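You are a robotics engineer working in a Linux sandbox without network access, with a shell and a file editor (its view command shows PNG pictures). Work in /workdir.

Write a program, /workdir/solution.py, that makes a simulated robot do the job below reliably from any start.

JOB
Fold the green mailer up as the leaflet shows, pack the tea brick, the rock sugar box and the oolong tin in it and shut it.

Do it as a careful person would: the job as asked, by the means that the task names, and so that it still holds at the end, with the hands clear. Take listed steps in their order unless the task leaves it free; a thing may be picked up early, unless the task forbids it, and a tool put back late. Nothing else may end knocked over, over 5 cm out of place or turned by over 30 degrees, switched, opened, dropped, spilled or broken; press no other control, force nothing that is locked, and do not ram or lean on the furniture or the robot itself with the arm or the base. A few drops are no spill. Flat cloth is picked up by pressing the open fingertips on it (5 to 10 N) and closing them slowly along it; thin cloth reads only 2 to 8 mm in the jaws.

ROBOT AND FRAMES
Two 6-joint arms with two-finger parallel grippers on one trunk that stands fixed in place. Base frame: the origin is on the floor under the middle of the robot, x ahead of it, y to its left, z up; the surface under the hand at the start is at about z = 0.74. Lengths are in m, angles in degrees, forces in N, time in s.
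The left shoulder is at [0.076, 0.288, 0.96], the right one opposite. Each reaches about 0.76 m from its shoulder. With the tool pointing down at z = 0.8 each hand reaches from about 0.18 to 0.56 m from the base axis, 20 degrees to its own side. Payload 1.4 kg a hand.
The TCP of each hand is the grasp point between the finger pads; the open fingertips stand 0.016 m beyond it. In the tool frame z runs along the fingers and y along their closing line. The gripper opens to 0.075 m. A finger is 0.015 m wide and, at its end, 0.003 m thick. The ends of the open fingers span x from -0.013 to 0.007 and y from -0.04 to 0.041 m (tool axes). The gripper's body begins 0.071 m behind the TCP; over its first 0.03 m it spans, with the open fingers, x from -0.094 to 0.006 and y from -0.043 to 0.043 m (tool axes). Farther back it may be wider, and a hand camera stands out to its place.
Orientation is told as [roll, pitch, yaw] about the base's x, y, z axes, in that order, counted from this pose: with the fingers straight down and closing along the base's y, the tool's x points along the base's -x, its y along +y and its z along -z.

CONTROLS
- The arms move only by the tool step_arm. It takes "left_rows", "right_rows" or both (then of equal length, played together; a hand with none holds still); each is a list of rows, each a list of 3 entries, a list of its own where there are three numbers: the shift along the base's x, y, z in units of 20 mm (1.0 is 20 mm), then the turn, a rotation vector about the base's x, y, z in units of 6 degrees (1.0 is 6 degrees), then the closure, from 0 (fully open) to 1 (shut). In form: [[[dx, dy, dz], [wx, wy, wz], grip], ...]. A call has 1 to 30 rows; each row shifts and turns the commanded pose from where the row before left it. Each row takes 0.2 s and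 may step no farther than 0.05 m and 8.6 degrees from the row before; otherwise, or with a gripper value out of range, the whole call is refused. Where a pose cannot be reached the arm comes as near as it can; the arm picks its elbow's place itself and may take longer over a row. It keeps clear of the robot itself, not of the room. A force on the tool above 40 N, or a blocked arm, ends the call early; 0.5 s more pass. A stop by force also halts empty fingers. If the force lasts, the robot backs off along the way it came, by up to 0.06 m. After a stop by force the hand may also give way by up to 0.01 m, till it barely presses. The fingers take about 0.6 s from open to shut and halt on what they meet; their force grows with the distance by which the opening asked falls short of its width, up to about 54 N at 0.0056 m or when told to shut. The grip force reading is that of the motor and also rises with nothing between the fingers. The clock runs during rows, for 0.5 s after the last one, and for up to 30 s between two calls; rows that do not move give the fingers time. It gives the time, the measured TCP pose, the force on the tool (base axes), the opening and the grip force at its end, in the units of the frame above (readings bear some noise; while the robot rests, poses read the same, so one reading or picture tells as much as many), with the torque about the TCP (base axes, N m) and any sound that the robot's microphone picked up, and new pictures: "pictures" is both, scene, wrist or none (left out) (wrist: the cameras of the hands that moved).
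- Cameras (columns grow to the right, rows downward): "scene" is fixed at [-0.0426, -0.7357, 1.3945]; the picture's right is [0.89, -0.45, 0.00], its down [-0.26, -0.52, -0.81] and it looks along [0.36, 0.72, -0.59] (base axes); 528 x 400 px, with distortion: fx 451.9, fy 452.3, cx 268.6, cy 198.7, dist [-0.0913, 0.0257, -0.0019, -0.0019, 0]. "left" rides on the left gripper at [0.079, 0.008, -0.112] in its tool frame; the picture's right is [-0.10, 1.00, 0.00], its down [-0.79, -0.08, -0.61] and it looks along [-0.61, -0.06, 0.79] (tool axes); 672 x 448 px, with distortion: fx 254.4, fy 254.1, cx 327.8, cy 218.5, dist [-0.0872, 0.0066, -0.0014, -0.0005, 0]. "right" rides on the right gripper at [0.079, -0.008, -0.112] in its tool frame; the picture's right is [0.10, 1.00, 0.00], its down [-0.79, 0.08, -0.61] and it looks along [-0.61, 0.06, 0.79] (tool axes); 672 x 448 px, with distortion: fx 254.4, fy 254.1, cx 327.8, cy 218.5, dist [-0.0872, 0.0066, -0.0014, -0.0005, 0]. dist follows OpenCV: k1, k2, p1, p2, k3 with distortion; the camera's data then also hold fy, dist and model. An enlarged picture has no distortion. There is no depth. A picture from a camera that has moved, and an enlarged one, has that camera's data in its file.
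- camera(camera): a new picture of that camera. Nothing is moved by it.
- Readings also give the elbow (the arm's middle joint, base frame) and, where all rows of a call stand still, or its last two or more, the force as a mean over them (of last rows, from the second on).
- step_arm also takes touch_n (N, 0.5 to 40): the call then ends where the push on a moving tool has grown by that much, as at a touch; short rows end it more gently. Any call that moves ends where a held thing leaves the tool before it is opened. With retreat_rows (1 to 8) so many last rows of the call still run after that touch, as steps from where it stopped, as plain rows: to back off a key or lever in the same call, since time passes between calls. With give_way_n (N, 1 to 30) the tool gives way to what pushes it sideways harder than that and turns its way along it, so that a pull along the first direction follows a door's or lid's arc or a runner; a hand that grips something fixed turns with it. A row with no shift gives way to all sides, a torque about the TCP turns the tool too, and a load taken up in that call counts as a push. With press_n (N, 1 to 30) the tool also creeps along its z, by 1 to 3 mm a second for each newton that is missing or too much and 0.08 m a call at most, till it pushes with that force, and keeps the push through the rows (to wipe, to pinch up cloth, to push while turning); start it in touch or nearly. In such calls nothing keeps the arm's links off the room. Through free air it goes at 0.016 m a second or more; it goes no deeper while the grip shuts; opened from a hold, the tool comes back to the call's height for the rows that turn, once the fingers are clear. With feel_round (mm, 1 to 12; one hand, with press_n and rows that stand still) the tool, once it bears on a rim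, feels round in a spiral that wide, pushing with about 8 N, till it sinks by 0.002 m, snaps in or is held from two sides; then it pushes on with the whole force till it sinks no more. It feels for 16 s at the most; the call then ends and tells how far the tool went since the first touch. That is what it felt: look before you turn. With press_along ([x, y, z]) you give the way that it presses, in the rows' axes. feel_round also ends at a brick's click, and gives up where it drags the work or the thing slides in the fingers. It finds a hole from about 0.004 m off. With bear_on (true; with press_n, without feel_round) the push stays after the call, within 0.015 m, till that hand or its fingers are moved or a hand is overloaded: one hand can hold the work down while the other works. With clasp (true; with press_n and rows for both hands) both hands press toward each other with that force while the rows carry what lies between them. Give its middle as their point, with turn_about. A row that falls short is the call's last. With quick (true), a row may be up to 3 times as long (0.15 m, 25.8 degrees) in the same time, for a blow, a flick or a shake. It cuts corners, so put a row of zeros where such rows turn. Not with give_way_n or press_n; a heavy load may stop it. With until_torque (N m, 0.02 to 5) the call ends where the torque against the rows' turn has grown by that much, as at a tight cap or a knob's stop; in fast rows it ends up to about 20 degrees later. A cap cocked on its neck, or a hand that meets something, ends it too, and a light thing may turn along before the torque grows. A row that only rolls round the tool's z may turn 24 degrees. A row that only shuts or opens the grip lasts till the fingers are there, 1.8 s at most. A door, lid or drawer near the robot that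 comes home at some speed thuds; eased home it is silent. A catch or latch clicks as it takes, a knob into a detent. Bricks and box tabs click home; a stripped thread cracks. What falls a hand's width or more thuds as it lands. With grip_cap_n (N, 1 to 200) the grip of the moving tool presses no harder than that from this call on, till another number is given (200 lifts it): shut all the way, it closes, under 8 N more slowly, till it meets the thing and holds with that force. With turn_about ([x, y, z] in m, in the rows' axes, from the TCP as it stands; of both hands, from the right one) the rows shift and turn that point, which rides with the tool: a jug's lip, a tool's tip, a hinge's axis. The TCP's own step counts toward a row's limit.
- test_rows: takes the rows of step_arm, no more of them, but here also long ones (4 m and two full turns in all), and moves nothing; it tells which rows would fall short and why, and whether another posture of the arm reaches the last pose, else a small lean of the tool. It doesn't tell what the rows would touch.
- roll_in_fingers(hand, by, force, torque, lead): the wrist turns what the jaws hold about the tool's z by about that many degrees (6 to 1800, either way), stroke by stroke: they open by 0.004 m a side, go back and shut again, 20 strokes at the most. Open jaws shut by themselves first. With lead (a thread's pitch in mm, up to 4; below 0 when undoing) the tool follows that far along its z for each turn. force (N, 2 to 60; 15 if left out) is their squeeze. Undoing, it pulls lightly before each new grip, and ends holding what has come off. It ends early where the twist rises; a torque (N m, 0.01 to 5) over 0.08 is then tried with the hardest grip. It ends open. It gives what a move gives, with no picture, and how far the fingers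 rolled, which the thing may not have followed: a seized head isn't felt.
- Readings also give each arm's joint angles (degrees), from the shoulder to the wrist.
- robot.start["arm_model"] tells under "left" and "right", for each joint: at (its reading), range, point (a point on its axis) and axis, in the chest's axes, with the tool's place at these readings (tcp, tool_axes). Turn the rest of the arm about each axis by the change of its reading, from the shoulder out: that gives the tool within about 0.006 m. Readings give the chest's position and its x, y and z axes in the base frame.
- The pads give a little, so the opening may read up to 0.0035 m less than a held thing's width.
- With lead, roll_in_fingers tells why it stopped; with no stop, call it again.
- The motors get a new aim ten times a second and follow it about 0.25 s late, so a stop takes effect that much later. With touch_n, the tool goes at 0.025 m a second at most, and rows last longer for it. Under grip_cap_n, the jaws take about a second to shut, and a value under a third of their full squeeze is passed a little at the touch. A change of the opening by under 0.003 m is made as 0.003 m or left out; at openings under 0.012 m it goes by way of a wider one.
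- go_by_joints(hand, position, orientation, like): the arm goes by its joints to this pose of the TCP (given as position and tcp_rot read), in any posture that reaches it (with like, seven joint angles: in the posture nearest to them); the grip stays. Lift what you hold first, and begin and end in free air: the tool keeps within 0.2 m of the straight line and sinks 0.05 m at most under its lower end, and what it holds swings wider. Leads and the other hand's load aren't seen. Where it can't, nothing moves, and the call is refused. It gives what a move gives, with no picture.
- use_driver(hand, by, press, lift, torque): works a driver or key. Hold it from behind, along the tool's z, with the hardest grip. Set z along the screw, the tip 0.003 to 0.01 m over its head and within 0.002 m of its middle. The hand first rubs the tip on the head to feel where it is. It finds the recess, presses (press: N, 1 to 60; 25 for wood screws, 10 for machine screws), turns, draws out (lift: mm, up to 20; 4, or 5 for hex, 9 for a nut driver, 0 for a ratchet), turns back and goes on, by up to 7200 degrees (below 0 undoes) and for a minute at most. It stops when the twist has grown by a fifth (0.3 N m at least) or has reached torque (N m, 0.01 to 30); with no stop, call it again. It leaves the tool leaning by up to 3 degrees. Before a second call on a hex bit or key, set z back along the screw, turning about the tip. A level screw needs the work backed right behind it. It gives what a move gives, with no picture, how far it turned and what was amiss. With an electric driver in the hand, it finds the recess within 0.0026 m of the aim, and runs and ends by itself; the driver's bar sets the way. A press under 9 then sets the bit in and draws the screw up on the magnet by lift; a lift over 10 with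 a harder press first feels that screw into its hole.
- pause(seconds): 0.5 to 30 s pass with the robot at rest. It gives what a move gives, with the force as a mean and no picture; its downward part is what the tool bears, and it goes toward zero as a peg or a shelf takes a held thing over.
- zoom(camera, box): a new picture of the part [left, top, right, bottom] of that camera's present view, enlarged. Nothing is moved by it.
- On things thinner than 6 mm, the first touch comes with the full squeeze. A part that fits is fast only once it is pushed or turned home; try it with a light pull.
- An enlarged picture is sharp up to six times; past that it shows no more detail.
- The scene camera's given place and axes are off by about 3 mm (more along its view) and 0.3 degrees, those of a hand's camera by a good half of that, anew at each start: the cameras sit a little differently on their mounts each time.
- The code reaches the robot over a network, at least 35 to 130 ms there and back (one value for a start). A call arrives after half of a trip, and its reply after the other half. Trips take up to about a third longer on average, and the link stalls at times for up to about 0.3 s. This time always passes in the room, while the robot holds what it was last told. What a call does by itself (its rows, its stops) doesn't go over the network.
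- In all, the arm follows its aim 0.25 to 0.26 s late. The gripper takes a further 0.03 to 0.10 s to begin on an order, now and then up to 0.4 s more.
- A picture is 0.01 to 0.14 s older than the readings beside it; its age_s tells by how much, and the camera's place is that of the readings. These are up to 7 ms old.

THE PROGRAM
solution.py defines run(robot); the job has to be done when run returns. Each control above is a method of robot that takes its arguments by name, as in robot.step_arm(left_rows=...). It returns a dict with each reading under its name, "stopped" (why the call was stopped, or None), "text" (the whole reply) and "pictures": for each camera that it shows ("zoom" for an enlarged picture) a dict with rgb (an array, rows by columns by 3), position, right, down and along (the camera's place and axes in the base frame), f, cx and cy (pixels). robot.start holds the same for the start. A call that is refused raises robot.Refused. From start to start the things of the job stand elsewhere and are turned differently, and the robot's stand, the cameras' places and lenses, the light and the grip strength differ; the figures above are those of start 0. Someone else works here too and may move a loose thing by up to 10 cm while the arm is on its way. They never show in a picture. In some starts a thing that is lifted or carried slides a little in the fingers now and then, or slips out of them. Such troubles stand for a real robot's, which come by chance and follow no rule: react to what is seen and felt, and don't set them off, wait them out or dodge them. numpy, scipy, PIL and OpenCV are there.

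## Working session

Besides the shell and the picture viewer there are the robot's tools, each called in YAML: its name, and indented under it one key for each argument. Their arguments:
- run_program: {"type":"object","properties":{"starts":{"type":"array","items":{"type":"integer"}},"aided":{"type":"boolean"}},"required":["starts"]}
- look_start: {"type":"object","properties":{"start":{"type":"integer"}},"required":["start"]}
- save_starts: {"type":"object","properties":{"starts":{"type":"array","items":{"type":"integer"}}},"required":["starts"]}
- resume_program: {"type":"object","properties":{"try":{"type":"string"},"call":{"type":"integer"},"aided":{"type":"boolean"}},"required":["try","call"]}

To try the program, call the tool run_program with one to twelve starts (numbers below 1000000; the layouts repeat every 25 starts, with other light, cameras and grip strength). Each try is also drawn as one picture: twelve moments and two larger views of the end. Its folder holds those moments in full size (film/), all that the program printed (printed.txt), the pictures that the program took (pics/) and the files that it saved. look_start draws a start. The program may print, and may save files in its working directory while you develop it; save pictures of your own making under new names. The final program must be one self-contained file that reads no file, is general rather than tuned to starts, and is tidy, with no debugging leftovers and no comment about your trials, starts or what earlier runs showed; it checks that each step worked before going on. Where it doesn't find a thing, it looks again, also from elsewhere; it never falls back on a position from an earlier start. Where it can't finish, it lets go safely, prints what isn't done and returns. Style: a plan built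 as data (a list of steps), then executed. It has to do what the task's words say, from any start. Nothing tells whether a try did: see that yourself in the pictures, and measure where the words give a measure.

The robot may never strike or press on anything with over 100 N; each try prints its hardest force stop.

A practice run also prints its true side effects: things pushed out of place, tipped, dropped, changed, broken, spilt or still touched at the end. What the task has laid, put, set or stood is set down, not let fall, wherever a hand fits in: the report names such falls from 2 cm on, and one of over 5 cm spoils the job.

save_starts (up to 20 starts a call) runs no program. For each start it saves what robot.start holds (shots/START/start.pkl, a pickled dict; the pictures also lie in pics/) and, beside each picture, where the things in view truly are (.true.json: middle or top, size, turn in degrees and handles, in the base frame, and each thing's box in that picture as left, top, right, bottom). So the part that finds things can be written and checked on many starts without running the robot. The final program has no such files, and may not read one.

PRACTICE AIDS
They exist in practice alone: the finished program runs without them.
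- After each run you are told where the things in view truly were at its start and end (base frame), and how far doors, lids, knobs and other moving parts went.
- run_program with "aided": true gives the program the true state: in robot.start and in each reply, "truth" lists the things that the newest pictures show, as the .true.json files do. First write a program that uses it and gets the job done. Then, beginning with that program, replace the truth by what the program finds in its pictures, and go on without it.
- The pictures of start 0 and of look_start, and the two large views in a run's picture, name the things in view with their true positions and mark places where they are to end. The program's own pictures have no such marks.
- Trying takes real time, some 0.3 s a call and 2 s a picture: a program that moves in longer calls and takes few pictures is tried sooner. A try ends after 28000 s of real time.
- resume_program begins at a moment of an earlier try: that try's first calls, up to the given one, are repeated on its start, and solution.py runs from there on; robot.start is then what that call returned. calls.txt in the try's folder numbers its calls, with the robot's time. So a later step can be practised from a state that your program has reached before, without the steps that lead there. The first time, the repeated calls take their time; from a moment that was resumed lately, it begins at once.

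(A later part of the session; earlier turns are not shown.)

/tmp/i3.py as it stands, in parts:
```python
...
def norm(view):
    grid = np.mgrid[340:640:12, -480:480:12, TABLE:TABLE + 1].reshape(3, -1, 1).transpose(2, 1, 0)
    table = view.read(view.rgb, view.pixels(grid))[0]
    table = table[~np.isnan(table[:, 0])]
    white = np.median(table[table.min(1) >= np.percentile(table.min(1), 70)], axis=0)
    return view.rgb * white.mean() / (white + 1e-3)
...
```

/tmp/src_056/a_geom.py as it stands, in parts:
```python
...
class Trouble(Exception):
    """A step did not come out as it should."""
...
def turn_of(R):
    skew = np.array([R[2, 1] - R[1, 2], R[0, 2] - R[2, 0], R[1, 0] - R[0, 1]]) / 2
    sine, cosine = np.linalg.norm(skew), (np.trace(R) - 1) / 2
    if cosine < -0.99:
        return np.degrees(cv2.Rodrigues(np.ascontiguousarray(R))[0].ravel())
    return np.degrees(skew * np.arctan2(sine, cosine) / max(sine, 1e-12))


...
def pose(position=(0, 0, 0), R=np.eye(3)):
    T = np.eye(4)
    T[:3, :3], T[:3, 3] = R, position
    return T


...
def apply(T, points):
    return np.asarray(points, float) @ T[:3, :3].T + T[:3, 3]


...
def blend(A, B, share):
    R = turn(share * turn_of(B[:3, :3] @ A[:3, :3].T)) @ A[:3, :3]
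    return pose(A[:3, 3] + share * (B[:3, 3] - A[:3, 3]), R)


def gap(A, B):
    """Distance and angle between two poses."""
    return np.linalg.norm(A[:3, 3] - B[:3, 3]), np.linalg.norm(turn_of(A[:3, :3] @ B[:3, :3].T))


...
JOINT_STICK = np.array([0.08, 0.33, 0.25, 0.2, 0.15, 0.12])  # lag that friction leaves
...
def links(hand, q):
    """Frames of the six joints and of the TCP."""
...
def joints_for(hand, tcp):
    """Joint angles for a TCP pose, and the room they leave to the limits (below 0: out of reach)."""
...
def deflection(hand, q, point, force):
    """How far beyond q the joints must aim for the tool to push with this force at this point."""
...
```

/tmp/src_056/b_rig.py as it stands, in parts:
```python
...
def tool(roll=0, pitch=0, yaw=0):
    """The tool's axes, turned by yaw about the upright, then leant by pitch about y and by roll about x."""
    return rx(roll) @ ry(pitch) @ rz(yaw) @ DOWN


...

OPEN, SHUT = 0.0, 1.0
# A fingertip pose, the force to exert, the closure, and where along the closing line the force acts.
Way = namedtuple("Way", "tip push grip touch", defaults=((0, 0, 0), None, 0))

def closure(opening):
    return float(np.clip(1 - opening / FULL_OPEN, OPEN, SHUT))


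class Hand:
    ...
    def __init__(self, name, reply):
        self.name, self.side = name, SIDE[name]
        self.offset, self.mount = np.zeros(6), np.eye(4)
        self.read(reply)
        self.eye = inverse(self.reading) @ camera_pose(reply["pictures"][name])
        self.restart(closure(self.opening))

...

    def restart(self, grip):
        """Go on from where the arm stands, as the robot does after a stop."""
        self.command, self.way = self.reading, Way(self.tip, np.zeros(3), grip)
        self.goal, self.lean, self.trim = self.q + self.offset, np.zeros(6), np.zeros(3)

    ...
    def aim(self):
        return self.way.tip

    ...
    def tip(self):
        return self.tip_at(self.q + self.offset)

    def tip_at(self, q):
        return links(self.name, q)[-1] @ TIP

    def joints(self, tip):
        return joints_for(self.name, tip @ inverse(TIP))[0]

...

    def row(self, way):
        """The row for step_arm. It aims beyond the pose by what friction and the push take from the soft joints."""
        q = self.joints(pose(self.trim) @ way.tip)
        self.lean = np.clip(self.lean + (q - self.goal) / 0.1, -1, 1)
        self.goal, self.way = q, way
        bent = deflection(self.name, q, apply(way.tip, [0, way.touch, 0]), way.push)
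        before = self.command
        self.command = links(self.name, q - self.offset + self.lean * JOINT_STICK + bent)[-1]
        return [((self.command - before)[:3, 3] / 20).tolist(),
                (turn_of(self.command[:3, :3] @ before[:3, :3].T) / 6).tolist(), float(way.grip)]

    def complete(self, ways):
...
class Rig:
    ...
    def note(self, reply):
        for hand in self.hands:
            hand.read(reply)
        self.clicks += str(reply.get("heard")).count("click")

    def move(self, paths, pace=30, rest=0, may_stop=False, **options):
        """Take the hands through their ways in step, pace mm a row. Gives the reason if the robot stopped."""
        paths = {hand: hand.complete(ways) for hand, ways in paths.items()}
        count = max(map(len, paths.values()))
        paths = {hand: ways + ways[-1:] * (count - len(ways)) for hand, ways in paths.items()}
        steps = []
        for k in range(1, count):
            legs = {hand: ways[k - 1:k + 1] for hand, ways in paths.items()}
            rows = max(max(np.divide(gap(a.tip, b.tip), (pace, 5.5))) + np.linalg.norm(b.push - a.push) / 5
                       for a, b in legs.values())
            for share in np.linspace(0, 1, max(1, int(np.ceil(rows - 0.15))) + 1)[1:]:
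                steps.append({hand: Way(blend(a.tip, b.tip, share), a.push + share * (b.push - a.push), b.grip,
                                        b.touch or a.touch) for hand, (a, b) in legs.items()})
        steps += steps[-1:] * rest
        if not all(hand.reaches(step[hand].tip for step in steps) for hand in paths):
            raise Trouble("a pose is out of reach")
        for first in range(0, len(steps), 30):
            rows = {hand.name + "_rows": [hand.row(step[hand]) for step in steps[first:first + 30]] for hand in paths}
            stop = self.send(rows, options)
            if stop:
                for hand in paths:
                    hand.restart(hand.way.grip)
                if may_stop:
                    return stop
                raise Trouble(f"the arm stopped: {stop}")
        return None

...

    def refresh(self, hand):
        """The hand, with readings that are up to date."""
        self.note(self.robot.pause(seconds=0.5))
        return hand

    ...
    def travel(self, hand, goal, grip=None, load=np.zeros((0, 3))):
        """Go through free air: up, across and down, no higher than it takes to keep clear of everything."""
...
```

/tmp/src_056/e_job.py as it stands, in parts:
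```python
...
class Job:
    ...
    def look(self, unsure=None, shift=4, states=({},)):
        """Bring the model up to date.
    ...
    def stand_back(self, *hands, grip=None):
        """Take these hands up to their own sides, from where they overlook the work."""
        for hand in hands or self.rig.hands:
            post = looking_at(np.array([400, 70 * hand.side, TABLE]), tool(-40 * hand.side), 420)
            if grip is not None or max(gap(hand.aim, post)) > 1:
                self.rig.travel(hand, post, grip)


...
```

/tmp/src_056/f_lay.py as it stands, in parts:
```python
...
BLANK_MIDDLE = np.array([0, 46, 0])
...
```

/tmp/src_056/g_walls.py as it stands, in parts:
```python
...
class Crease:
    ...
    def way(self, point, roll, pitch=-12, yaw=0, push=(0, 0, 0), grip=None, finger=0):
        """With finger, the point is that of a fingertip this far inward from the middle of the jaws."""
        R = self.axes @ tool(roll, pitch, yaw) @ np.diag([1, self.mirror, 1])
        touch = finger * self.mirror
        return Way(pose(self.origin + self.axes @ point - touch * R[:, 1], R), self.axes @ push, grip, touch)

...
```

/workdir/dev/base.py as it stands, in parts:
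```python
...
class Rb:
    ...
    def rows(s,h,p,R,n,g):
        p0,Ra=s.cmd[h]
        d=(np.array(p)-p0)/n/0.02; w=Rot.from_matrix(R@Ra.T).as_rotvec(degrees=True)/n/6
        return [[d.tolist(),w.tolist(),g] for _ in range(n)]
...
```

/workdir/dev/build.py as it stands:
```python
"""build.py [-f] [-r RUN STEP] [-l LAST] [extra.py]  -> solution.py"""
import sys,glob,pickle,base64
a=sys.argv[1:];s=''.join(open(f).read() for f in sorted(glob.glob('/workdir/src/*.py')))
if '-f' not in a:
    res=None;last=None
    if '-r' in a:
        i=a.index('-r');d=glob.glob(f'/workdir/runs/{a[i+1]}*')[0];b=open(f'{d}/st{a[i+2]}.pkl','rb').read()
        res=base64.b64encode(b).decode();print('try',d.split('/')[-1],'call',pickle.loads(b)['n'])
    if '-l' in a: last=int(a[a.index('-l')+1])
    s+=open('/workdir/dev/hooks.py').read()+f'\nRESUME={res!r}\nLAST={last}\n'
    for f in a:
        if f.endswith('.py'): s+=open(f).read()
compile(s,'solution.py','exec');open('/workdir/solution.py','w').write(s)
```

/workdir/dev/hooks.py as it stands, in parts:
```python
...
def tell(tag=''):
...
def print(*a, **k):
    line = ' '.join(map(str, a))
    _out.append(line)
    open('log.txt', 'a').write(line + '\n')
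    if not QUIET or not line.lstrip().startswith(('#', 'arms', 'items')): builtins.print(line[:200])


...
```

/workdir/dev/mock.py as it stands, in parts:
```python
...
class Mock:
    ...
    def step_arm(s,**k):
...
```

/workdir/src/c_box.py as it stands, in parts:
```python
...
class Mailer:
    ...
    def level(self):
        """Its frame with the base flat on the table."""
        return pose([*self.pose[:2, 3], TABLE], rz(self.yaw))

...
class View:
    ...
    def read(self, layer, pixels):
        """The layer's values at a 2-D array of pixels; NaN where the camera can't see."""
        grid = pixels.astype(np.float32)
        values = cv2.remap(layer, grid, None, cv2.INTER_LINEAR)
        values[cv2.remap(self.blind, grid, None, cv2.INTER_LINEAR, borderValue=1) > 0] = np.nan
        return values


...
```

```bash
cd /workdir; for s in 0 2; do cut -c1-150 runs/057_start$s/log.txt | head -48; done; grep -h "left the tool" -B6 -A12 runs/057_start4/log.txt | cut -c1-150 | head -40
```

```text
#5 [0] find the flat mailer (2s) @407,-11,-37 | T@400,-20,-37
arms [-1.8  0.1  0.5  4.5  1.7 -2.6] [ 2.  -0.6  0.9 -1.8  1.2  1.3] misfit 1.33 12
#33 [1] gauge the arms (2s) @394,-8,-34 | T@400,-20,-37
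#43 hover [-6.4 -3.7  0. ] 2.5 T@400,-20,-37
#49 gripped 44.8 of 45 [-2.3 -1.1 -1.6] T@400,-20,-37
#59 down [-1.9  0.1 -0.9] T@400,-20,-37
#62 [2] set aside what is in the way (1s) @394,-8,-34 | T@400,-20,-37
#66 look s601 m0.09 d [-8.3 13.4] 2.4 
#76 look s586 m0.09 d [-7.7 13.8] 1.9 
#86 look s593 m0.07 d [-8.1 13.9] 2.5 
#96 look s595 m0.07 d [-8.3 14.4] 2.0 
#106 look s594 m0.08 d [-7.6 14.5] 2.1 
#116 look s592 m0.08 d [-7.6 14.8] 2.3 
#126 look s597 m0.06 d [-8.  14.1] 2.0 
lay the blank straight: the blank doesn't come to lie straight
#140 look s594 m0.07 d [-7.5 14.4] 1.6 
#143 look s591 m0.07 d [-7.7 14.6] 1.6 
#153 look s598 m0.06 d [-7.9 14.6] 1.6 
#163 look s598 m0.07 d [-8.3 14.6] 2.1 
#173 look s598 m0.07 d [-7.8 14.4] 1.8 
#183 look s595 m0.09 d [-8.5 14.7] 2.2 
#193 look s601 m0.09 d [-7.7 14.8] 1.7 
#203 look s595 m0.09 d [-8.2 14.7] 1.9 
lay the blank straight: the blank doesn't come to lie straight
#217 look s596 m0.08 d [-7.9 14.9] 2.2 
#220 look s594 m0.09 d [-8.2 15.1] 2.2 
#230 look s600 m0.07 d [-8.1 15.2] 1.7 
#240 look s600 m0.06 d [-7.8 15.1] 2.0 
#250 look s602 m0.07 d [-7.8 15.2] 2.3 
#260 look s602 m0.07 d [-7.7 15.4] 1.5 
#270 look s609 m0.06 d [-8.3 14.9] 1.9 
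#280 look s601 m0.07 d [-7.5 15.2] 2.1 
lay the blank straight: the blank doesn't come to lie straight
#289 [3] lay the blank straight (9s) @405,0,-0 | T@405,-11,-18
FAILED at 3 lay the blank straight
END 
#5 [0] find the flat mailer (2s) @376,132,-124 | T@373,136,-124
arms [-2.   0.1  0.6  3.5  0.5 -1.4] [ 0.8 -0.1  0.7  0.4 -0.8  0.7] misfit 1.50 12
#33 [1] gauge the arms (1s) @360,147,-122 | T@373,136,-124
#49 hover [-21.   13.5   0. ] -0.0 T@373,136,-124
#51 hover [-0.2  0.   0. ] -0.0 T@373,136,-124
#55 gripped 51.7 of 53 [-1.4 -0.9 -2. ] T@373,136,-124
#63 down [-3.  -1.6 -2.2] T@373,136,-124
#70 hover [-1.5  3.3  0. ] 0.3 T@373,136,-124
#76 gripped 41.5 of 42 [-1.8  0.4 -2.1] T@373,136,-124
#82 down [-3.4  1.1 -2.3] T@373,136,-124
#90 hover [0.9 0.  0. ] -0.3 T@373,136,-124
#93 gripped 44.7 of 45 [-0.1  0.3 -1.5] T@373,136,-124
  #95 stopped: stopped in row 1 (right hand): the held thing left the tool; the commanded pose is now the measured o
set aside what is in the way: the arm stopped: stopped in row 1 (right hand): the held thing left the tool; the commanded pose is now the measured one
#104 look s619 m0.16 d [-13.9  10.9] 1.6 
#110 hover [-5.1 12.1  0. ] 1.9 T@373,136,-124
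#112 hover [0.4 0.4 0. ] 0.3 T@373,136,-124
#116 gripped 44.7 of 45 [-1.1  0.5 -1.3] T@373,136,-124
#125 down [-3.6  0.8 -2.5] T@373,136,-124
#128 [2] set aside what is in the way (2s) @359,147,-122 | T@373,136,-124
#132 look s632 m0.14 d [-14.   11.3] 1.7 
#140 look s669 m0.09 d [-11.2  10.5] 1.3 
#150 look s665 m0.10 d [-9.6 10. ] 1.5 
#160 look s689 m0.10 d [-8.1  8.6] 0.6 
#170 look s706 m0.07 d [-7.6  8.1] 1.5 
#180 look s725 m0.06 d [-7.8  7.9] 1.1 
#190 look s719 m0.06 d [-7.   8.3] 0.8 
lay the blank straight: the blank doesn't come to lie straight
#204 look s715 m0.07 d [-7.6  8.2] 0.7 
#207 look s713 m0.08 d [-7.8  7.9] 0.7 
#217 look s722 m0.06 d [-7.4  7.7] 0.9 
#227 look s715 m0.08 d [-7.1  7.4] 1.4 
#237 look s718 m0.06 d [-7.6  7.7] 0.8 
#247 look s711 m0.06 d [-7.7  7.9] 1.2 
#257 look s713 m0.06 d [-7.2  8.4] 0.8 
#267 look s708 m0.06 d [-7.9  8. ] 1.3 
lay the blank straight: the blank doesn't come to lie straight
#281 look s701 m0.07 d [-6.9  7.6] 1.0 
#284 look s701 m0.07 d [-7.1  7.5] 1.0 
#294 look s702 m0.07 d [-7.1  7.7] 1.4 
#304 look s707 m0.07 d [-7.1  7.4] 0.9 
#314 look s702 m0.07 d [-7.8  8. ] 1.4 
#324 look s707 m0.07 d [-7.4  7.3] 0.9 
#334 look s716 m0.05 d [-6.6  7.4] 0.6 
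#344 look s724 m0.05 d [-7.3  7.5] 1.2 
lay the blank straight: the blank doesn't come to lie straight
#353 [3] lay the blank straight (9s) @405,0,-180 | T@409,-14,-165
FAILED at 3 lay the blank straight
#66 hover [0.6 4.  0. ] 0.7 T@446,29,-128
#69 gripped 44.6 of 45 [-1.4 -0.3 -1.5] T@446,29,-128
#76 down [-4.5  0.9 -1.5] T@446,29,-128
#84 hover [ 6.5 15.1  0. ] 1.6 T@446,29,-128
#86 hover [-0.1  1.4  0. ] 0.4 T@446,29,-128
#90 gripped 41.0 of 42 [-2.8 -0.4 -1.8] T@446,29,-128
  #92 stopped: stopped in row 10 (right hand): the held thing left the tool; the commanded pose is now the measured 
set aside what is in the way: the arm stopped: stopped in row 10 (right hand): the held thing left the tool; the commanded pose is now the measured on
#101 look s792 m0.07 d [-2.8 13.3] 1.8 
#106 hover [ 6.8 18.1  0. ] 3.5 T@446,29,-128
#110 hover [0.4 0.1 0. ] -0.1 T@446,29,-128
#114 gripped 41.4 of 42 [-2.   0.4 -1.3] T@446,29,-128
#122 down [-1.5  0.3 -1.6] T@446,29,-128
#125 [2] set aside what is in the way (2s) @443,42,-126 | T@446,29,-128
#129 look s783 m0.08 d [-3. 13.] 1.8 
#137 look s719 m0.12 d [-2.1 11. ] 1.4 
#147 look s723 m0.09 d [-1.9 12. ] 1.5 
#157 look s753 m0.06 d [-0.6 11.9] 1.2 
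#167 look s760 m0.05 d [-0.7 12.3] 1.9 
#177 look s759 m0.06 d [-0.2 10.9] 1.0 
```

```bash
cd /workdir; sed -n 66,90p runs/057_start0/calls.txt | cut -c1-250; ls runs/057_start0/film | head -20
```

```text
66 145.7 s camera
67 150.7 s step_arm
68 155.4 s step_arm
69 157.2 s step_arm
70 159.4 s step_arm
71 160.8 s step_arm
72 165.4 s step_arm
73 169.6 s step_arm
74 169.6 s camera
75 169.7 s camera
76 169.8 s camera
77 174.3 s step_arm
78 178.8 s step_arm
79 180.5 s step_arm
80 182.7 s step_arm
81 184.1 s step_arm
82 188.5 s step_arm
83 192.7 s step_arm
84 192.8 s camera
85 192.8 s camera
86 192.9 s camera
87 197.5 s step_arm
88 201.9 s step_arm
89 203.7 s step_arm
90 205.8 s step_arm
00_0s.png
01_47s.png
02_89s.png
03_145s.png
04_188s.png
05_262s.png
06_333s.png
07_407s.png
08_453s.png
09_482s.png
10_552s.png
11_641s.png
```

View /workdir/runs/057_start0/film.png

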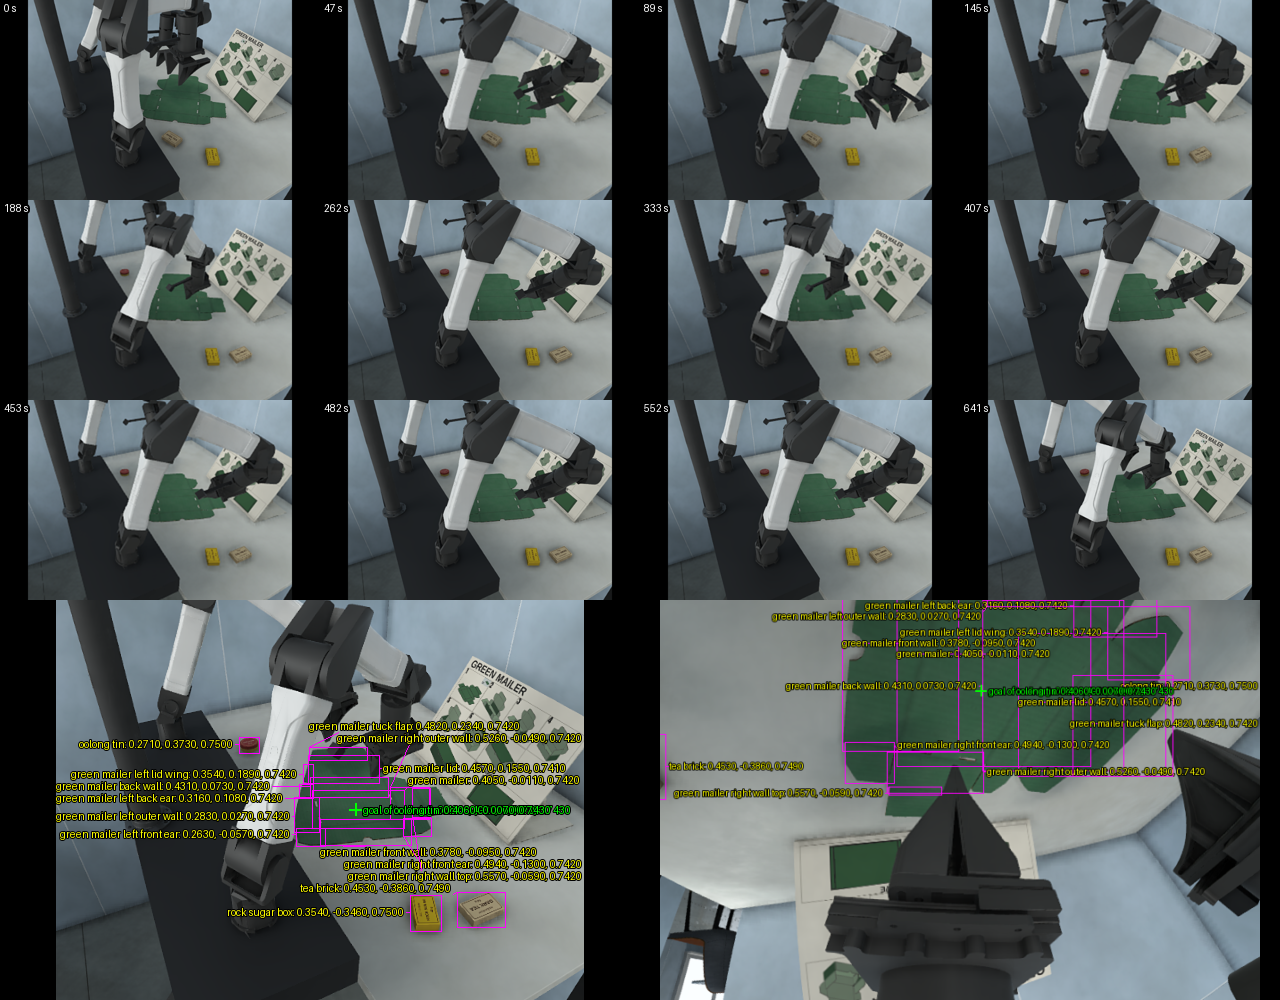

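```bash
cd /workdir; cat > dev/ed.py <<'E'
def sub(f,a,b):
    f='/workdir/src/'+f+'.py';s=open(f).read();assert s.count(a)==1,(f,a,s.count(a));open(f,'w').write(s.replace(a,b))
E
python3 - <<'E'
import sys;sys.path.insert(0,'dev')
from ed import sub
sub('b_rig','''    def set_grip(self''','''    def insist(self, hands, along, within=2.5):
        """In contact: push harder along these axes till the fingertips have caught up with their aim."""
        for _ in range(3):
            lags = {hand: (hand.aim - hand.tip)[:3, 3] * along for hand in hands}
            tell('lag %s' % list(lags.values()))
            if max(map(np.linalg.norm, lags.values())) < within:
                return
            self.move({hand: hand.way._replace(push=hand.way.push + np.clip(0.17 * lag, -3.5, 3.5))
                       for hand, lag in lags.items()}, rest=2)

    def set_grip(self''')
sub('f_lay','''pull + [0, 0, -9])''','''pull + [0, 0, -7])''')
sub('f_lay','''pulls *= 3 / (np.linalg.norm(pulls, axis=1)[:, None] + 1)''','''pulls *= 3.5 / (np.linalg.norm(pulls, axis=1)[:, None] + 0.3)''')
sub('f_lay','''Way(ways[0].tip, (0, 0, -9))''','''Way(ways[0].tip, (0, 0, -7))''')
sub('f_lay','''    rig.move(paths, pace=14, rest=1)
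''','''    rig.move(paths, pace=14, rest=2)
    rig.insist(paths, (1, 1, 0))
''')
E
sed -i 's/^def tell(tag=.*/&\n    tag = tag.replace("array", "")/' dev/hooks.py; python3 dev/build.py
```

```text
(no output)
```

run_program:
  starts: [0,2,3,4]
  aided: true

```text
start 0: the program ran to its end; ended at 218 s after 106 calls; force stops 1, the hardest at 43 N; side effects: none; picture: runs/058_start0/film.png
truly, at the start (base frame, m): green mailer middle [0.4, -0.02, 0.741], turned -37.0 degrees; tea brick middle [0.267, -0.202, 0.749], turned -67.0 degrees; green mailer inside top [0.402, -0.017, 0.743], turned -37.0 degrees; rock sugar box middle [0.354, -0.346, 0.75], turned 63.0 degrees; oolong tin middle [0.271, 0.373, 0.75], turned -1.0 degrees; green mailer left back ear middle [0.354, 0.122, 0.741], turned to 0.0 degrees (shut 90.0, open 0.0); green mailer left outer wall middle [0.297, 0.056, 0.741], turned to -0.0 degrees (shut 90.0, open 0.0); green mailer left wall top middle [0.271, 0.075, 0.741], turned to 0.0 degrees (shut 90.0, open 0.0); green mailer left inner wall middle [0.246, 0.094, 0.741], turned to 0.0 degrees (shut 90.0, open 0.0); green mailer back wall middle [0.452, 0.051, 0.741], turned to -0.0 degrees (shut 90.0, open 0.0); green mailer left front ear middle [0.251, -0.018, 0.741], turned to -0.0 degrees (shut 90.0, open 0.0); green mailer left lid wing middle [0.417, 0.185, 0.741], turned to 0.0 degrees (shut 90.0, open 0.0); green mailer front wall middle [0.347, -0.091, 0.741], turned to 0.0 degrees (shut 90.0, open 0.0); green mailer lid middle [0.504, 0.12, 0.741], turned to -0.0 degrees (shut 90.0, open 0.0); green mailer right back ear middle [0.548, -0.023, 0.741], turned to 0.0 degrees (shut 90.0, open 0.0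); green mailer tuck flap middle [0.553, 0.186, 0.741], turned to -0.0 degrees (shut 90.0, open 0.0)
truly, at the end (base frame, m): green mailer middle [0.398, -0.01, 0.742], turned -18.0 degrees; tea brick middle [0.453, -0.386, 0.749], turned 178.0 degrees; green mailer inside top [0.399, -0.006, 0.743], turned -18.0 degrees; rock sugar box middle [0.354, -0.346, 0.75], turned 63.0 degrees; oolong tin middle [0.271, 0.373, 0.75], turned -1.0 degrees; green mailer left lid wing middle [0.35, 0.191, 0.742], turned to 0.1 degrees (shut 90.0, open 0.0); green mailer front wall middle [0.37, -0.093, 0.742], turned to 0.0 degrees (shut 90.0, open 0.0); green mailer left back ear middle [0.31, 0.11, 0.742], turned to 0.1 degrees (shut 90.0, open 0.0); green mailer lid middle [0.452, 0.156, 0.741], turned to 0.0 degrees (shut 90.0, open 0.0); green mailer right front ear middle [0.485, -0.13, 0.742], turned to 0.0 degrees (shut 90.0, open 0.0); green mailer back wall middle [0.425, 0.074, 0.742], turned to -0.0 degrees (shut 90.0, open 0.0); green mailer right outer wall middle [0.519, -0.05, 0.742], turned to 0.0 degrees (shut 90.0, open 0.0); green mailer tuck flap middle [0.478, 0.234, 0.742], turned to 0.0 degrees (shut 90.0, open 0.0); green mailer right wall top middle [0.549, -0.06, 0.742], turned to 0.0 degrees (shut 90.0, open 0.0); green mailer left outer wall middle [0.277, 0.03, 0.742], turned to 0.0 degrees (shut 90.0, open 0.0); green mailer left front ear middle [0.255, -0.054, 0.742], turned to 0.1 degrees (shut 90.0, open 0.0)
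truly, parts that move: green mailer left back ear turns from 90 (shut) to 0 (open) degrees: 0 at the start, 0 to 0.1 on the way, 0.1 at the end; green mailer left outer wall turns from 90 (shut) to 0 (open) degrees: -0 at the start, -0 to -0 on the way, 0 at the end; green mailer left wall top turns from 90 (shut) to 0 (open) degrees: 0 at the start, 0 to 0 on the way, 0 at the end; green mailer left inner wall turns from 90 (shut) to 0 (open) degrees: 0 at the start, 0 to 0 on the way, 0 at the end; green mailer back wall turns from 90 (shut) to 0 (open) degrees: -0 at the start, -0.1 to -0 on the way, -0 at the end; green mailer left front ear turns from 90 (shut) to 0 (open) degrees: -0 at the start, -0 to 0.1 on the way, 0.1 at the end; green mailer left lid wing turns from 90 (shut) to 0 (open) degrees: 0 at the start, 0 to 0.1 on the way, 0.1 at the end; green mailer front wall turns from 90 (shut) to 0 (open) degrees: 0 at the start, 0 to 0 on the way, 0 at the end
lay the blank straight: the arm stopped: row 1 steps farther than a row can; nothing moved
lay the blank straight: the arm stopped: row 1 steps farther than a row can; nothing moved
lay the blank straight: the arm stopped: stopped in row 2 (right hand): the force on the tool passed its limit at 43 N (the readings are from after the stop); the commanded pose is now the measured on
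FAILED at 3 lay the blank straight
END

start 2: the program ran to its end; ended at 790 s after 385 calls; force stops 0; side effects: none; picture: runs/058_start2/film.png
truly, at the start (base frame, m): green mailer middle [0.373, 0.136, 0.741], turned -124.0 degrees; tea brick middle [0.568, -0.159, 0.749], turned -163.0 degrees; green mailer inside top [0.376, 0.134, 0.743], turned -124.0 degrees; rock sugar box middle [0.437, -0.325, 0.75], turned 177.0 degrees; oolong tin middle [0.417, 0.387, 0.75], turned 107.0 degrees; green mailer front wall middle [0.3, 0.185, 0.741], turned to 0.0 degrees (shut 90.0, open 0.0); green mailer right front ear middle [0.233, 0.084, 0.741], turned to -0.0 degrees (shut 90.0, open 0.0); green mailer right outer wall middle [0.302, 0.03, 0.741], turned to -0.0 degrees (shut 90.0, open 0.0); green mailer right inner wall middle [0.266, -0.023, 0.741], turned to 0.0 degrees (shut 90.0, open 0.0); green mailer left front ear middle [0.368, 0.285, 0.741], turned to -0.0 degrees (shut 90.0, open 0.0); green mailer right wall top middle [0.284, 0.003, 0.741], turned to 0.0 degrees (shut 90.0, open 0.0); green mailer back wall middle [0.446, 0.087, 0.741], turned to -0.0 degrees (shut 90.0, open 0.0); green mailer left outer wall middle [0.443, 0.242, 0.741], turned to -0.0 degrees (shut 90.0, open 0.0); green mailer right back ear middle [0.378, -0.012, 0.741], turned to 0.0 degrees (shut 90.0, open 0.0); green mailer left wall top middle [0.461, 0.269, 0.741], turned to 0.0 degrees (shut 90.0, open 0.0); green mailer left back ear middle [0.512, 0.189, 0.741], turned to 0.0 degrees (shut 90.0, open 0.0)
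truly, at the end (base frame, m): green mailer middle [0.41, -0.009, 0.742], turned -179.0 degrees; tea brick middle [0.496, -0.384, 0.749], turned 179.0 degrees; green mailer inside top [0.41, -0.013, 0.743], turned -179.0 degrees; rock sugar box middle [0.394, -0.381, 0.75], turned 179.0 degrees; oolong tin middle [0.413, 0.43, 0.75], turned 8.0 degrees; green mailer front wall middle [0.408, 0.079, 0.742], turned to 0.1 degrees (shut 90.0, open 0.0); green mailer lid middle [0.414, -0.184, 0.742], turned to 0.0 degrees (shut 90.0, open 0.0); green mailer back wall middle [0.412, -0.097, 0.742], turned to -0.0 degrees (shut 90.0, open 0.0); green mailer right lid wing middle [0.306, -0.187, 0.742], turned to 0.1 degrees (shut 90.0, open 0.0); green mailer right front ear middle [0.287, 0.075, 0.742], turned to 0.0 degrees (shut 90.0, open 0.0); green mailer tuck flap middle [0.416, -0.266, 0.742], turned to 0.0 degrees (shut 90.0, open 0.0); green mailer right back ear middle [0.291, -0.099, 0.742], turned to 0.1 degrees (shut 90.0, open 0.0); green mailer right outer wall middle [0.283, -0.012, 0.742], turned to 0.0 degrees (shut 90.0, open 0.0); green mailer left lid wing middle [0.522, -0.182, 0.742], turned to 0.1 degrees (shut 90.0, open 0.0); green mailer left front ear middle [0.529, 0.08, 0.742], turned to 0.0 degrees (shut 90.0, open 0.0); green mailer left outer wall middle [0.538, -0.006, 0.742], turned to 0.0 degrees (shut 90.0, open 0.0)
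truly, parts that move: green mailer front wall turns from 90 (shut) to 0 (open) degrees: 0 at the start, 0 to 0.1 on the way, 0.1 at the end; green mailer right front ear turns from 90 (shut) to 0 (open) degrees: -0 at the start, -0 to 0.1 on the way, 0 at the end; green mailer right outer wall turns from 90 (shut) to 0 (open) degrees: -0 at the start, -0 to 0.1 on the way, 0 at the end; green mailer right inner wall turns from 90 (shut) to 0 (open) degrees: 0 at the start, 0 to 0 on the way, -0 at the end; green mailer left front ear turns from 90 (shut) to 0 (open) degrees: -0 at the start, -0 to -0 on the way, 0 at the end; green mailer right wall top turns from 90 (shut) to 0 (open) degrees: 0 at the start, 0 to 0 on the way, -0 at the end; green mailer back wall turns from 90 (shut) to 0 (open) degrees: -0 at the start, -0 to -0 on the way, -0 at the end; green mailer left outer wall turns from 90 (shut) to 0 (open) degrees: -0 at the start, -0 to -0 on the way, 0 at the end
lay the blank straight: the blank doesn't come to lie straight
lay the blank straight: the blank doesn't come to lie straight
lay the blank straight: the blank doesn't come to lie straight
FAILED at 3 lay the blank straight
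END

start 3: the program ran to its end; ended at 488 s after 241 calls; force stops 0; side effects: none; picture: runs/058_start3/film.png
truly, at the start (base frame, m): green mailer middle [0.333, -0.035, 0.741], turned -59.0 degrees; tea brick middle [0.303, -0.259, 0.749], turned -54.0 degrees; green mailer inside top [0.337, -0.033, 0.743], turned -59.0 degrees; rock sugar box middle [0.617, -0.127, 0.75], turned -76.0 degrees; oolong tin middle [0.358, 0.308, 0.75], turned 122.0 degrees; green mailer right front ear middle [0.321, -0.183, 0.741], turned to -0.0 degrees (shut 90.0, open 0.0); green mailer right wall top middle [0.415, -0.172, 0.741], turned to 0.0 degrees (shut 90.0, open 0.0); green mailer right outer wall middle [0.399, -0.144, 0.741], turned to -0.0 degrees (shut 90.0, open 0.0); green mailer right inner wall middle [0.432, -0.199, 0.741], turned to 0.0 degrees (shut 90.0, open 0.0); green mailer left outer wall middle [0.268, 0.075, 0.741], turned to -0.0 degrees (shut 90.0, open 0.0); green mailer left wall top middle [0.251, 0.102, 0.741], turned to 0.0 degrees (shut 90.0, open 0.0); green mailer left inner wall middle [0.235, 0.13, 0.741], turned to 0.0 degrees (shut 90.0, open 0.0); green mailer left front ear middle [0.197, 0.024, 0.741], turned to -0.0 degrees (shut 90.0, open 0.0); green mailer front wall middle [0.258, -0.08, 0.741], turned to 0.0 degrees (shut 90.0, open 0.0); green mailer left back ear middle [0.345, 0.114, 0.741], turned to 0.0 degrees (shut 90.0, open 0.0); green mailer right back ear middle [0.47, -0.094, 0.741], turned to 0.0 degrees (shut 90.0, open 0.0)
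truly, at the end (base frame, m): green mailer middle [0.324, 0.041, 0.742], turned -18.0 degrees; tea brick middle [0.266, -0.347, 0.749], turned -54.0 degrees; green mailer inside top [0.325, 0.045, 0.743], turned -18.0 degrees; rock sugar box middle [0.39, -0.368, 0.75], turned -179.0 degrees; oolong tin middle [0.376, 0.377, 0.75], turned -161.0 degrees; green mailer right wall top middle [0.476, -0.008, 0.742], turned to -0.1 degrees (shut 90.0, open 0.0); green mailer right inner wall middle [0.506, -0.018, 0.742], turned to 0.0 degrees (shut 90.0, open 0.0); green mailer right outer wall middle [0.445, 0.002, 0.742], turned to 0.0 degrees (shut 90.0, open 0.0); green mailer lid middle [0.378, 0.207, 0.742], turned to 0.0 degrees (shut 90.0, open 0.0); green mailer right front ear middle [0.412, -0.079, 0.742], turned to 0.0 degrees (shut 90.0, open 0.0); green mailer back wall middle [0.351, 0.125, 0.742], turned to -0.0 degrees (shut 90.0, open 0.0); green mailer right lid wing middle [0.481, 0.175, 0.742], turned to 0.1 degrees (shut 90.0, open 0.0); green mailer right back ear middle [0.466, 0.086, 0.742], turned to 0.1 degrees (shut 90.0, open 0.0); green mailer tuck flap middle [0.403, 0.286, 0.742], turned to 0.1 degrees (shut 90.0, open 0.0); green mailer left lid wing middle [0.275, 0.242, 0.742], turned to 0.1 degrees (shut 90.0, open 0.0); green mailer left back ear middle [0.236, 0.161, 0.742], turned to 0.1 degrees (shut 90.0, open 0.0)
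truly, parts that move: green mailer right front ear turns from 90 (shut) to 0 (open) degrees: -0 at the start, -0 to -0 on the way, 0 at the end; green mailer right wall top turns from 90 (shut) to 0 (open) degrees: 0 at the start, -0.1 to 0.1 on the way, -0.1 at the end; green mailer right outer wall turns from 90 (shut) to 0 (open) degrees: -0 at the start, -0 to -0 on the way, 0 at the end; green mailer right inner wall turns from 90 (shut) to 0 (open) degrees: 0 at the start, 0 to 0.1 on the way, 0 at the end; green mailer left outer wall turns from 90 (shut) to 0 (open) degrees: -0 at the start, -0 to 0.1 on the way, -0 at the end; green mailer left wall top turns from 90 (shut) to 0 (open) degrees: 0 at the start, 0 to 0 on the way, -0 at the end; green mailer left inner wall turns from 90 (shut) to 0 (open) degrees: 0 at the start, 0 to 0 on the way, 0 at the end; green mailer left front ear turns from 90 (shut) to 0 (open) degrees: -0 at the start, -0 to 0.3 on the way, 0.3 at the end
set aside what is in the way: the tea brick isn't in the jaws
lay the blank straight: the arm stopped: row 1 steps farther than a row can; nothing moved
lay the blank straight: the arm stopped: row 1 steps farther than a row can; nothing moved
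lay the blank straight: the blank doesn't come to lie straight
FAILED at 3 lay the blank straight
END

start 4: the program ran to its end; ended at 317 s after 170 calls; force stops 1, the hardest at 44 N; side effects: none; picture: runs/058_start4/film.png
truly, at the start (base frame, m): green mailer middle [0.446, 0.029, 0.741], turned -128.0 degrees; tea brick middle [0.437, -0.287, 0.749], turned -113.0 degrees; green mailer inside top [0.449, 0.027, 0.743], turned -128.0 degrees; rock sugar box middle [0.363, -0.252, 0.75], turned 88.0 degrees; oolong tin middle [0.494, 0.299, 0.75], turned -98.0 degrees; green mailer right inner wall middle [0.329, -0.123, 0.741], turned to 0.0 degrees (shut 90.0, open 0.0); green mailer right wall top middle [0.348, -0.097, 0.741], turned to 0.0 degrees (shut 90.0, open 0.0); green mailer right outer wall middle [0.368, -0.072, 0.741], turned to -0.0 degrees (shut 90.0, open 0.0); green mailer right front ear middle [0.303, -0.014, 0.741], turned to -0.0 degrees (shut 90.0, open 0.0); green mailer right back ear middle [0.441, -0.119, 0.741], turned to 0.0 degrees (shut 90.0, open 0.0); green mailer front wall middle [0.376, 0.083, 0.741], turned to 0.0 degrees (shut 90.0, open 0.0); green mailer right lid wing middle [0.519, -0.163, 0.741], turned to 0.0 degrees (shut 90.0, open 0.0); green mailer back wall middle [0.516, -0.024, 0.741], turned to -0.0 degrees (shut 90.0, open 0.0); green mailer left front ear middle [0.451, 0.178, 0.741], turned to -0.0 degrees (shut 90.0, open 0.0); green mailer lid middle [0.584, -0.077, 0.741], turned to -0.0 degrees (shut 90.0, open 0.0); green mailer left outer wall middle [0.523, 0.131, 0.741], turned to -0.0 degrees (shut 90.0, open 0.0)
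truly, at the end (base frame, m): green mailer middle [0.38, -0.015, 0.741], turned -156.0 degrees; tea brick middle [0.382, -0.383, 0.749], turned 178.0 degrees; green mailer inside top [0.382, -0.018, 0.743], turned -156.0 degrees; rock sugar box middle [0.486, -0.387, 0.75], turned -2.0 degrees; oolong tin middle [0.428, 0.323, 0.75], turned -155.0 degrees; green mailer right back ear middle [0.305, -0.143, 0.742], turned to 0.7 degrees (shut 90.0, open 0.0); green mailer right lid wing middle [0.353, -0.219, 0.742], turned to 0.0 degrees (shut 90.0, open 0.0); green mailer front wall middle [0.344, 0.065, 0.742], turned to 0.1 degrees (shut 90.0, open 0.0); green mailer left outer wall middle [0.496, 0.038, 0.742], turned to 0.0 degrees (shut 90.0, open 0.0); green mailer left front ear middle [0.455, 0.114, 0.742], turned to 0.0 degrees (shut 90.0, open 0.0); green mailer back wall middle [0.416, -0.095, 0.742], turned to 0.0 degrees (shut 90.0, open 0.0); green mailer right outer wall middle [0.264, -0.067, 0.742], turned to 0.2 degrees (shut 90.0, open 0.0); green mailer right wall top middle [0.234, -0.08, 0.742], turned to -0.0 degrees (shut 90.0, open 0.0); green mailer left wall top middle [0.526, 0.051, 0.742], turned to 0.0 degrees (shut 90.0, open 0.0); green mailer lid middle [0.452, -0.174, 0.742], turned to -0.0 degrees (shut 90.0, open 0.0); green mailer right inner wall middle [0.205, -0.093, 0.742], turned to -0.0 degrees (shut 90.0, open 0.0)
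truly, parts that move: green mailer right inner wall turns from 90 (shut) to 0 (open) degrees: 0 at the start, 0 to 0 on the way, -0 at the end; green mailer right wall top turns from 90 (shut) to 0 (open) degrees: 0 at the start, 0 to 0 on the way, -0 at the end; green mailer right outer wall turns from 90 (shut) to 0 (open) degrees: -0 at the start, -0.1 to 0.2 on the way, 0.2 at the end; green mailer right front ear turns from 90 (shut) to 0 (open) degrees: -0 at the start, -0 to -0 on the way, 0 at the end; green mailer right back ear turns from 90 (shut) to 0 (open) degrees: 0 at the start, 0 to 0.7 on the way, 0.7 at the end; green mailer front wall turns from 90 (shut) to 0 (open) degrees: 0 at the start, 0 to 0.1 on the way, 0.1 at the end; green mailer right lid wing turns from 90 (shut) to 0 (open) degrees: 0 at the start, -0.1 to 0.1 on the way, 0 at the end; green mailer back wall turns from 90 (shut) to 0 (open) degrees: -0 at the start, -0 to -0 on the way, 0 at the end
set aside what is in the way: the arm stopped: stopped in row 25 (left hand): the held thing left the tool; the commanded pose is now the measured one
lay the blank straight: the arm stopped: row 1 steps farther than a row can; nothing moved
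lay the blank straight: the arm stopped: row 1 steps farther than a row can; nothing moved
lay the blank straight: the arm stopped: stopped in row 2 (right hand): the force on the tool passed its limit at 44 N (the readings are from after the stop); the commanded pose is now the measured on
FAILED at 3 lay the blank straight
END
```

```bash
cd /workdir; cut -c1-150 runs/058_start0/log.txt | sed -n 8,40p; echo; cut -c1-120 runs/058_start2/log.txt | sed -n 16,50p;  grep -h "in the jaws" -B6 -A9 runs/058_start3/log.txt | cut -c1-150
```

```text
#61 look s603 m0.09 d [-7.9 13.6] 2.4 
#65 lag [([-13.2,  -3. ,  -0. ]), ([10.7,  2.6, -0. ])] T@404,-8,-25
#66 lag [([ 2.1, -2.9, -0. ]), ([-14.4,  -5.1,  -0. ])] T@405,-6,-20
#67 lag [([ 4.7, -2.2, -0. ]), ([-17.6,  -6.8,  -0. ])] T@403,-7,-19
lay the blank straight: the arm stopped: row 1 steps farther than a row can; nothing moved
#78 look s607 m0.07 d [-8.1 12.7] 1.7 
#81 look s602 m0.08 d [-8.4 12.7] 1.7 
#85 lag [([ 35.9, -10.8,   0. ]), ([65.3, 32.4, -0. ])] T@389,-11,-20
lay the blank straight: the arm stopped: row 1 steps farther than a row can; nothing moved
#95 look s549 m0.09 d [-8.6 12.4] 2.6 
#98 look s551 m0.09 d [-8.4 12.6] 2.6 
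  #102 stopped: stopped in row 2 (right hand): the force on the tool passed its limit at 43 N (the readings are from 
lay the blank straight: the arm stopped: stopped in row 2 (right hand): the force on the tool passed its limit at 43 N (the readings are from after th
#106 [3] lay the blank straight (1s) @389,3,-16 | T@398,-10,-18
FAILED at 3 lay the blank straight
END 

#110 lag [([-4.9, -3. , -0. ])] T@376,38,-121
#111 lag [([-3.8,  4.2, -0. ])] T@375,32,-121
#112 lag [([-3.4,  4.3, -0. ])] T@374,32,-121
#118 look s664 m0.10 d [-10.3   9.8] 1.7 
#122 lag [([15.8, -3.2, -0. ]), ([-5.3,  5. , -0. ])] T@396,20,-138
#123 lag [([-34.6,   8.2,  -0. ]), ([ 5.9,  2.6, -0. ])] T@399,19,-143
#124 lag [([-31.6,   8.1,  -0. ]), ([ 5.6,  2. , -0. ])] T@398,20,-143
#131 look s658 m0.12 d [-9.5  9.6] 0.7 
#135 lag [([11.8, -6.2, -0. ]), ([-4.9,  5.1, -0. ])] T@403,-8,-157
#136 lag [([-23.7,  12.1,  -0. ]), ([ 2.5,  5.2, -0. ])] T@400,-8,-158
#137 lag [([-21.1,  12.4,  -0. ]), ([ 2.8,  4.8, -0. ])] T@400,-8,-158
#144 look s707 m0.07 d [-7.3  8.4] 1.6 
#148 lag [([22.3, -5.2, -0. ]), ([-6.6,  2.7, -0. ])] T@397,-10,-160
#149 lag [([-42.7,   8. ,  -0. ]), ([ 6.,  3., -0.])] T@394,-10,-163
#150 lag [([-39.8,   8.6,  -0. ]), ([ 7. ,  2.6, -0. ])] T@392,-9,-163
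#157 look s713 m0.06 d [-7.6  8.8] 1.0 
#161 lag [([26.5, -4.6, -0. ]), ([-7.2,  1. , -0. ])] T@392,-10,-163
#162 lag [([-41.9,   3.3,  -0. ]), ([ 1.8,  2.3, -0. ])] T@394,-11,-166
#163 lag [([-38.6,   5.8,  -0. ]), ([ 3.4,  2. , -0. ])] T@393,-10,-166
#170 look s706 m0.07 d [-7.7  8.8] 1.6 
#174 lag [([31.9, -4.5, -0. ]), ([-8.9,  0.7, -0. ])] T@388,-10,-166
#175 lag [([-40.6,   1.7,  -0. ]), ([ 1.3,  1.7, -0. ])] T@389,-10,-169
#176 lag [([-37.1,   4.4,  -0. ]), ([ 3. ,  1.5, -0. ])] T@388,-10,-169
#183 look s695 m0.06 d [-8.   8.8] 1.5 
#187 lag [([32.1, -3. , -0. ]), ([-3.2,  0.6, -0. ])] T@386,-10,-169
#188 lag [([-42.1,  -1.3,  -0. ]), ([-2.7,  0.9, -0. ])] T@394,-10,-171
#189 lag [([-38.7,   1.7,  -0. ]), ([-1.7,  0.7, -0. ])] T@393,-9,-171
lay the blank straight: the blank doesn't come to lie straight
#200 look s703 m0.05 d [-7.8  8.7] 1.2 
#203 look s697 m0.06 d [-8.2  8.6] 1.2 
#207 lag [([23.1,  0.2, -0. ]), ([-0.1,  0.4, -0. ])] T@391,-10,-171
#208 lag [([-40.4,  -3.3,  -0. ]), ([-0.4,  0. , -0. ])] T@394,-9,-172
#209 lag [([-38.4,  -1. ,  -0. ]), ([-0.4,  0. , -0. ])] T@394,-9,-172
#216 look s705 m0.05 d [-8.1  7.8] 1.5 
#220 lag [([23.8,  0.1, -0. ]), ([ 0.1,  0.4, -0. ])] T@393,-9,-172
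#33 [1] gauge the arms (2s) @339,-40,-60 | T@333,-35,-59
#44 hover [ 1.1 -1.4  0. ] -0.0 T@333,-35,-59
#50 gripped 52.2 of 53 [-1.7  0.1 -1.3] T@333,-35,-59
#55 down [-3.  -0.6 -1.6] T@333,-35,-59
#61 hover [6.4 1.2 0. ] 0.4 T@333,-35,-59
#66 gripped 0.0 of 45 [-2.8 -1.  -1.7] T@333,-35,-59
set aside what is in the way: the tea brick isn't in the jaws
#76 look s619 m0.06 d [ 4.2 -4.9] -1.0 
#80 hover [12.9 -2.5  0. ] -0.6 T@333,-35,-59
#82 hover [ 0.5 -2.3  0. ] -0.2 T@333,-35,-59
#87 gripped 65.0 of 66 [ 0.3 -0.6 -0.2] T@333,-35,-59
#93 down [-1.7  0.9 -1.4] T@333,-35,-59
#96 [2] set aside what is in the way (2s) @337,-40,-60 | T@333,-35,-59
#101 look s620 m0.06 d [ 4.4 -4.3] -1.0 
#105 lag [([-12.6,  -2.7,  -0. ]), ([30.1,  8.4, -0. ])] T@357,-30,-38
#106 lag [([10.6,  2.1, -0. ]), ([-44.5, -10.2,  -0. ])] T@346,-35,-34
```

```bash
cd /workdir; python3 - <<'E'
import sys;sys.path.insert(0,'dev')
from ed import sub
sub('b_rig','''    def row(self, way):
        """The row for step_arm. It aims beyond the pose by what friction and the push take from the soft joints."""''','''    def command_for(self, way):
        """The pose to ask for. It lies beyond the way by what friction and the push take from the soft joints."""''')
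sub('b_rig','''        before = self.command
        self.command = links(self.name, q - self.offset + self.lean * JOINT_STICK + bent)[-1]
        return [((self.command - before)[:3, 3] / 20).tolist(),
                (turn_of(self.command[:3, :3] @ before[:3, :3].T) / 6).tolist(), float(way.grip)]
''','''        return links(self.name, q - self.offset + self.lean * JOINT_STICK + bent)[-1]
''')
s=open('src/b_rig.py').read()
a=s.index('        for first in range(0, len(steps), 30):');b=s.index('    def refresh')
s=s[:a]+'''        rows, last = [], {hand: hand.command for hand in paths}
        for step in steps:
            commands = {hand: hand.command_for(way) for hand, way in step.items()}
            parts = int(max(max(np.divide(gap(last[hand], commands[hand]), ROW_LIMIT)) for hand in paths)) + 1
            rows += [{hand: (blend(last[hand], commands[hand], (k + 1) / parts), step[hand].grip) for hand in paths}
                     for k in range(parts)]
            last = commands
        for first in range(0, len(rows), 30):
            stop = self.send(rows[first:first + 30], options)
            if stop and not may_stop:
                raise Trouble(f"the arm stopped: {stop}")
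            if stop:
                return stop
        return None

    def send(self, rows, options):
        """Play rows of commanded poses and closures. Gives the reason if they didn't run to their end."""
        steps = {}
        for hand in rows[0]:
            poses = [hand.command] + [row[hand][0] for row in rows]
            steps[hand.name + "_rows"] = [[((b - a)[:3, 3] / 20).tolist(), (turn_of(b[:3, :3] @ a[:3, :3].T) / 6).tolist(),
                                           float(row[hand][1])] for a, b, row in zip(poses, poses[1:], rows)]
        try:
            reply = self.robot.step_arm(pictures="none", **steps, **options)
        except self.robot.Refused as refusal:
            for hand in rows[0]:
                hand.restart(hand.command, closure(hand.opening))
            return str(refusal)
        self.note(reply)
        stop = reply["stopped"] or next((str(value) for key, value in reply.items() if "reach" in key), None)
        for hand, (command, grip) in rows[-1].items():
            hand.command = command
            if stop:
                hand.restart(hand.reading, grip)
        return stop

'''+s[b:]
open('src/b_rig.py','w').write(s)
sub('b_rig','''        self.restart(closure(self.opening))''','''        self.restart(self.reading, closure(self.opening))''')
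sub('b_rig','''    def restart(self, grip):
        """Go on from where the arm stands, as the robot does after a stop."""
        self.command, self.way = self.reading, Way''','''    def restart(self, command, grip):
        """Go on from where the arm stands."""
        self.command, self.way = command, Way''')
sub('b_rig','OPEN, SHUT = 0.0, 1.0\n','OPEN, SHUT = 0.0, 1.0\nROW_LIMIT = (48, 8.3)\n')
sub('e_job','hand.restart(hand.way.grip)','hand.restart(hand.command, hand.way.grip)')
E
cat > /tmp/e1.py <<'E'
QUIET=False
def est(hand):
    qc=joints_for(hand.name,hand.command)[0]; q=hand.q
    Jt=np.array([deflection(hand.name,q,hand.tip_at(q)[:3,3],f) for f in np.eye(3)]).T
    w=np.array([1/.08,1/.33,1/.25,1/.2,1/.15,1/.12])
    F=np.linalg.lstsq(Jt*w[:,None],(qc-q)*w,rcond=None)[0]
    return f'{hand.name[0]} tip{hand.tip[:3,3]} lag{(hand.aim-hand.tip)[:3,3]} F{F} dq{qc-q} ft{SPY.last[hand.name+"_ft_force"]}'
def patch(job):
    rig=job.rig;job.stand_back();job.look(shift=20)
    mid=apply(job.mailer.level(),BLANK_MIDDLE)
    h=rig.left
    for pitch,N in((-20,7),(8,7)):
        p=mid+[-20,40,1];ax=tool(-14,pitch)
        rig.travel(h,pose(p+[0,0,22],ax),SHUT)
        rig.move({h:[pose(p,ax),Way(pose(p,ax),(0,0,-N))]},pace=10,rest=2);tell(est(h))
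        for d in (10,25,40):
            rig.move({h:Way(pose(p+[d,0,0],ax),(3.5,0,-N))},pace=10,rest=2);tell(est(h))
        for d in (20,0):
            rig.move({h:Way(pose(p+[d,0,0],ax),(-3.5,0,-N))},pace=10,rest=2);tell(est(h))
        rig.move({h:[h.aim,pose([0,0,40])@h.aim]})
    print(SPY.last['text'][:190]);print(list(SPY.last))
    r=rig.right
    rig.move({h:pose([0,0,60])@h.aim})
    a,b=h.command,r.command
    rep=SPY.step_arm(left_rows=[[[0,0,0],[0,0,0],1]]*20,right_rows=[[[0,0,0],[0,0,0],1]]*20,pictures='none');rig.note(rep)
    print('sag',(h.reading-a)[:3,3],(r.reading-b)[:3,3])
    # one hand presses, the other is stopped by a touch
    p=mid+[0,60,1];rig.move({h:[pose(p,tool(-24,-10)),Way(pose(p,tool(-24,-10)),(0,0,-15))]},pace=15,rest=2);tell(est(h))
    rig.travel(r,pose(mid+[0,-110,15],tool(24,-10)),SHUT)
    rep=SPY.step_arm(left_rows=[[[0,0,0],[0,0,0],1]]*20,right_rows=[[[0,0,-.2],[0,0,0],1]]*20,pictures='none',touch_n=5);rig.note(rep)
    builtins.print(rep['stopped']);tell(est(h));tell(est(r))
    rig.refresh(h);tell(est(h))
E
python3 dev/build.py -r 058_start2 3 -l 3 /tmp/e1.py
```

```text
try 058_start2 call 103
```

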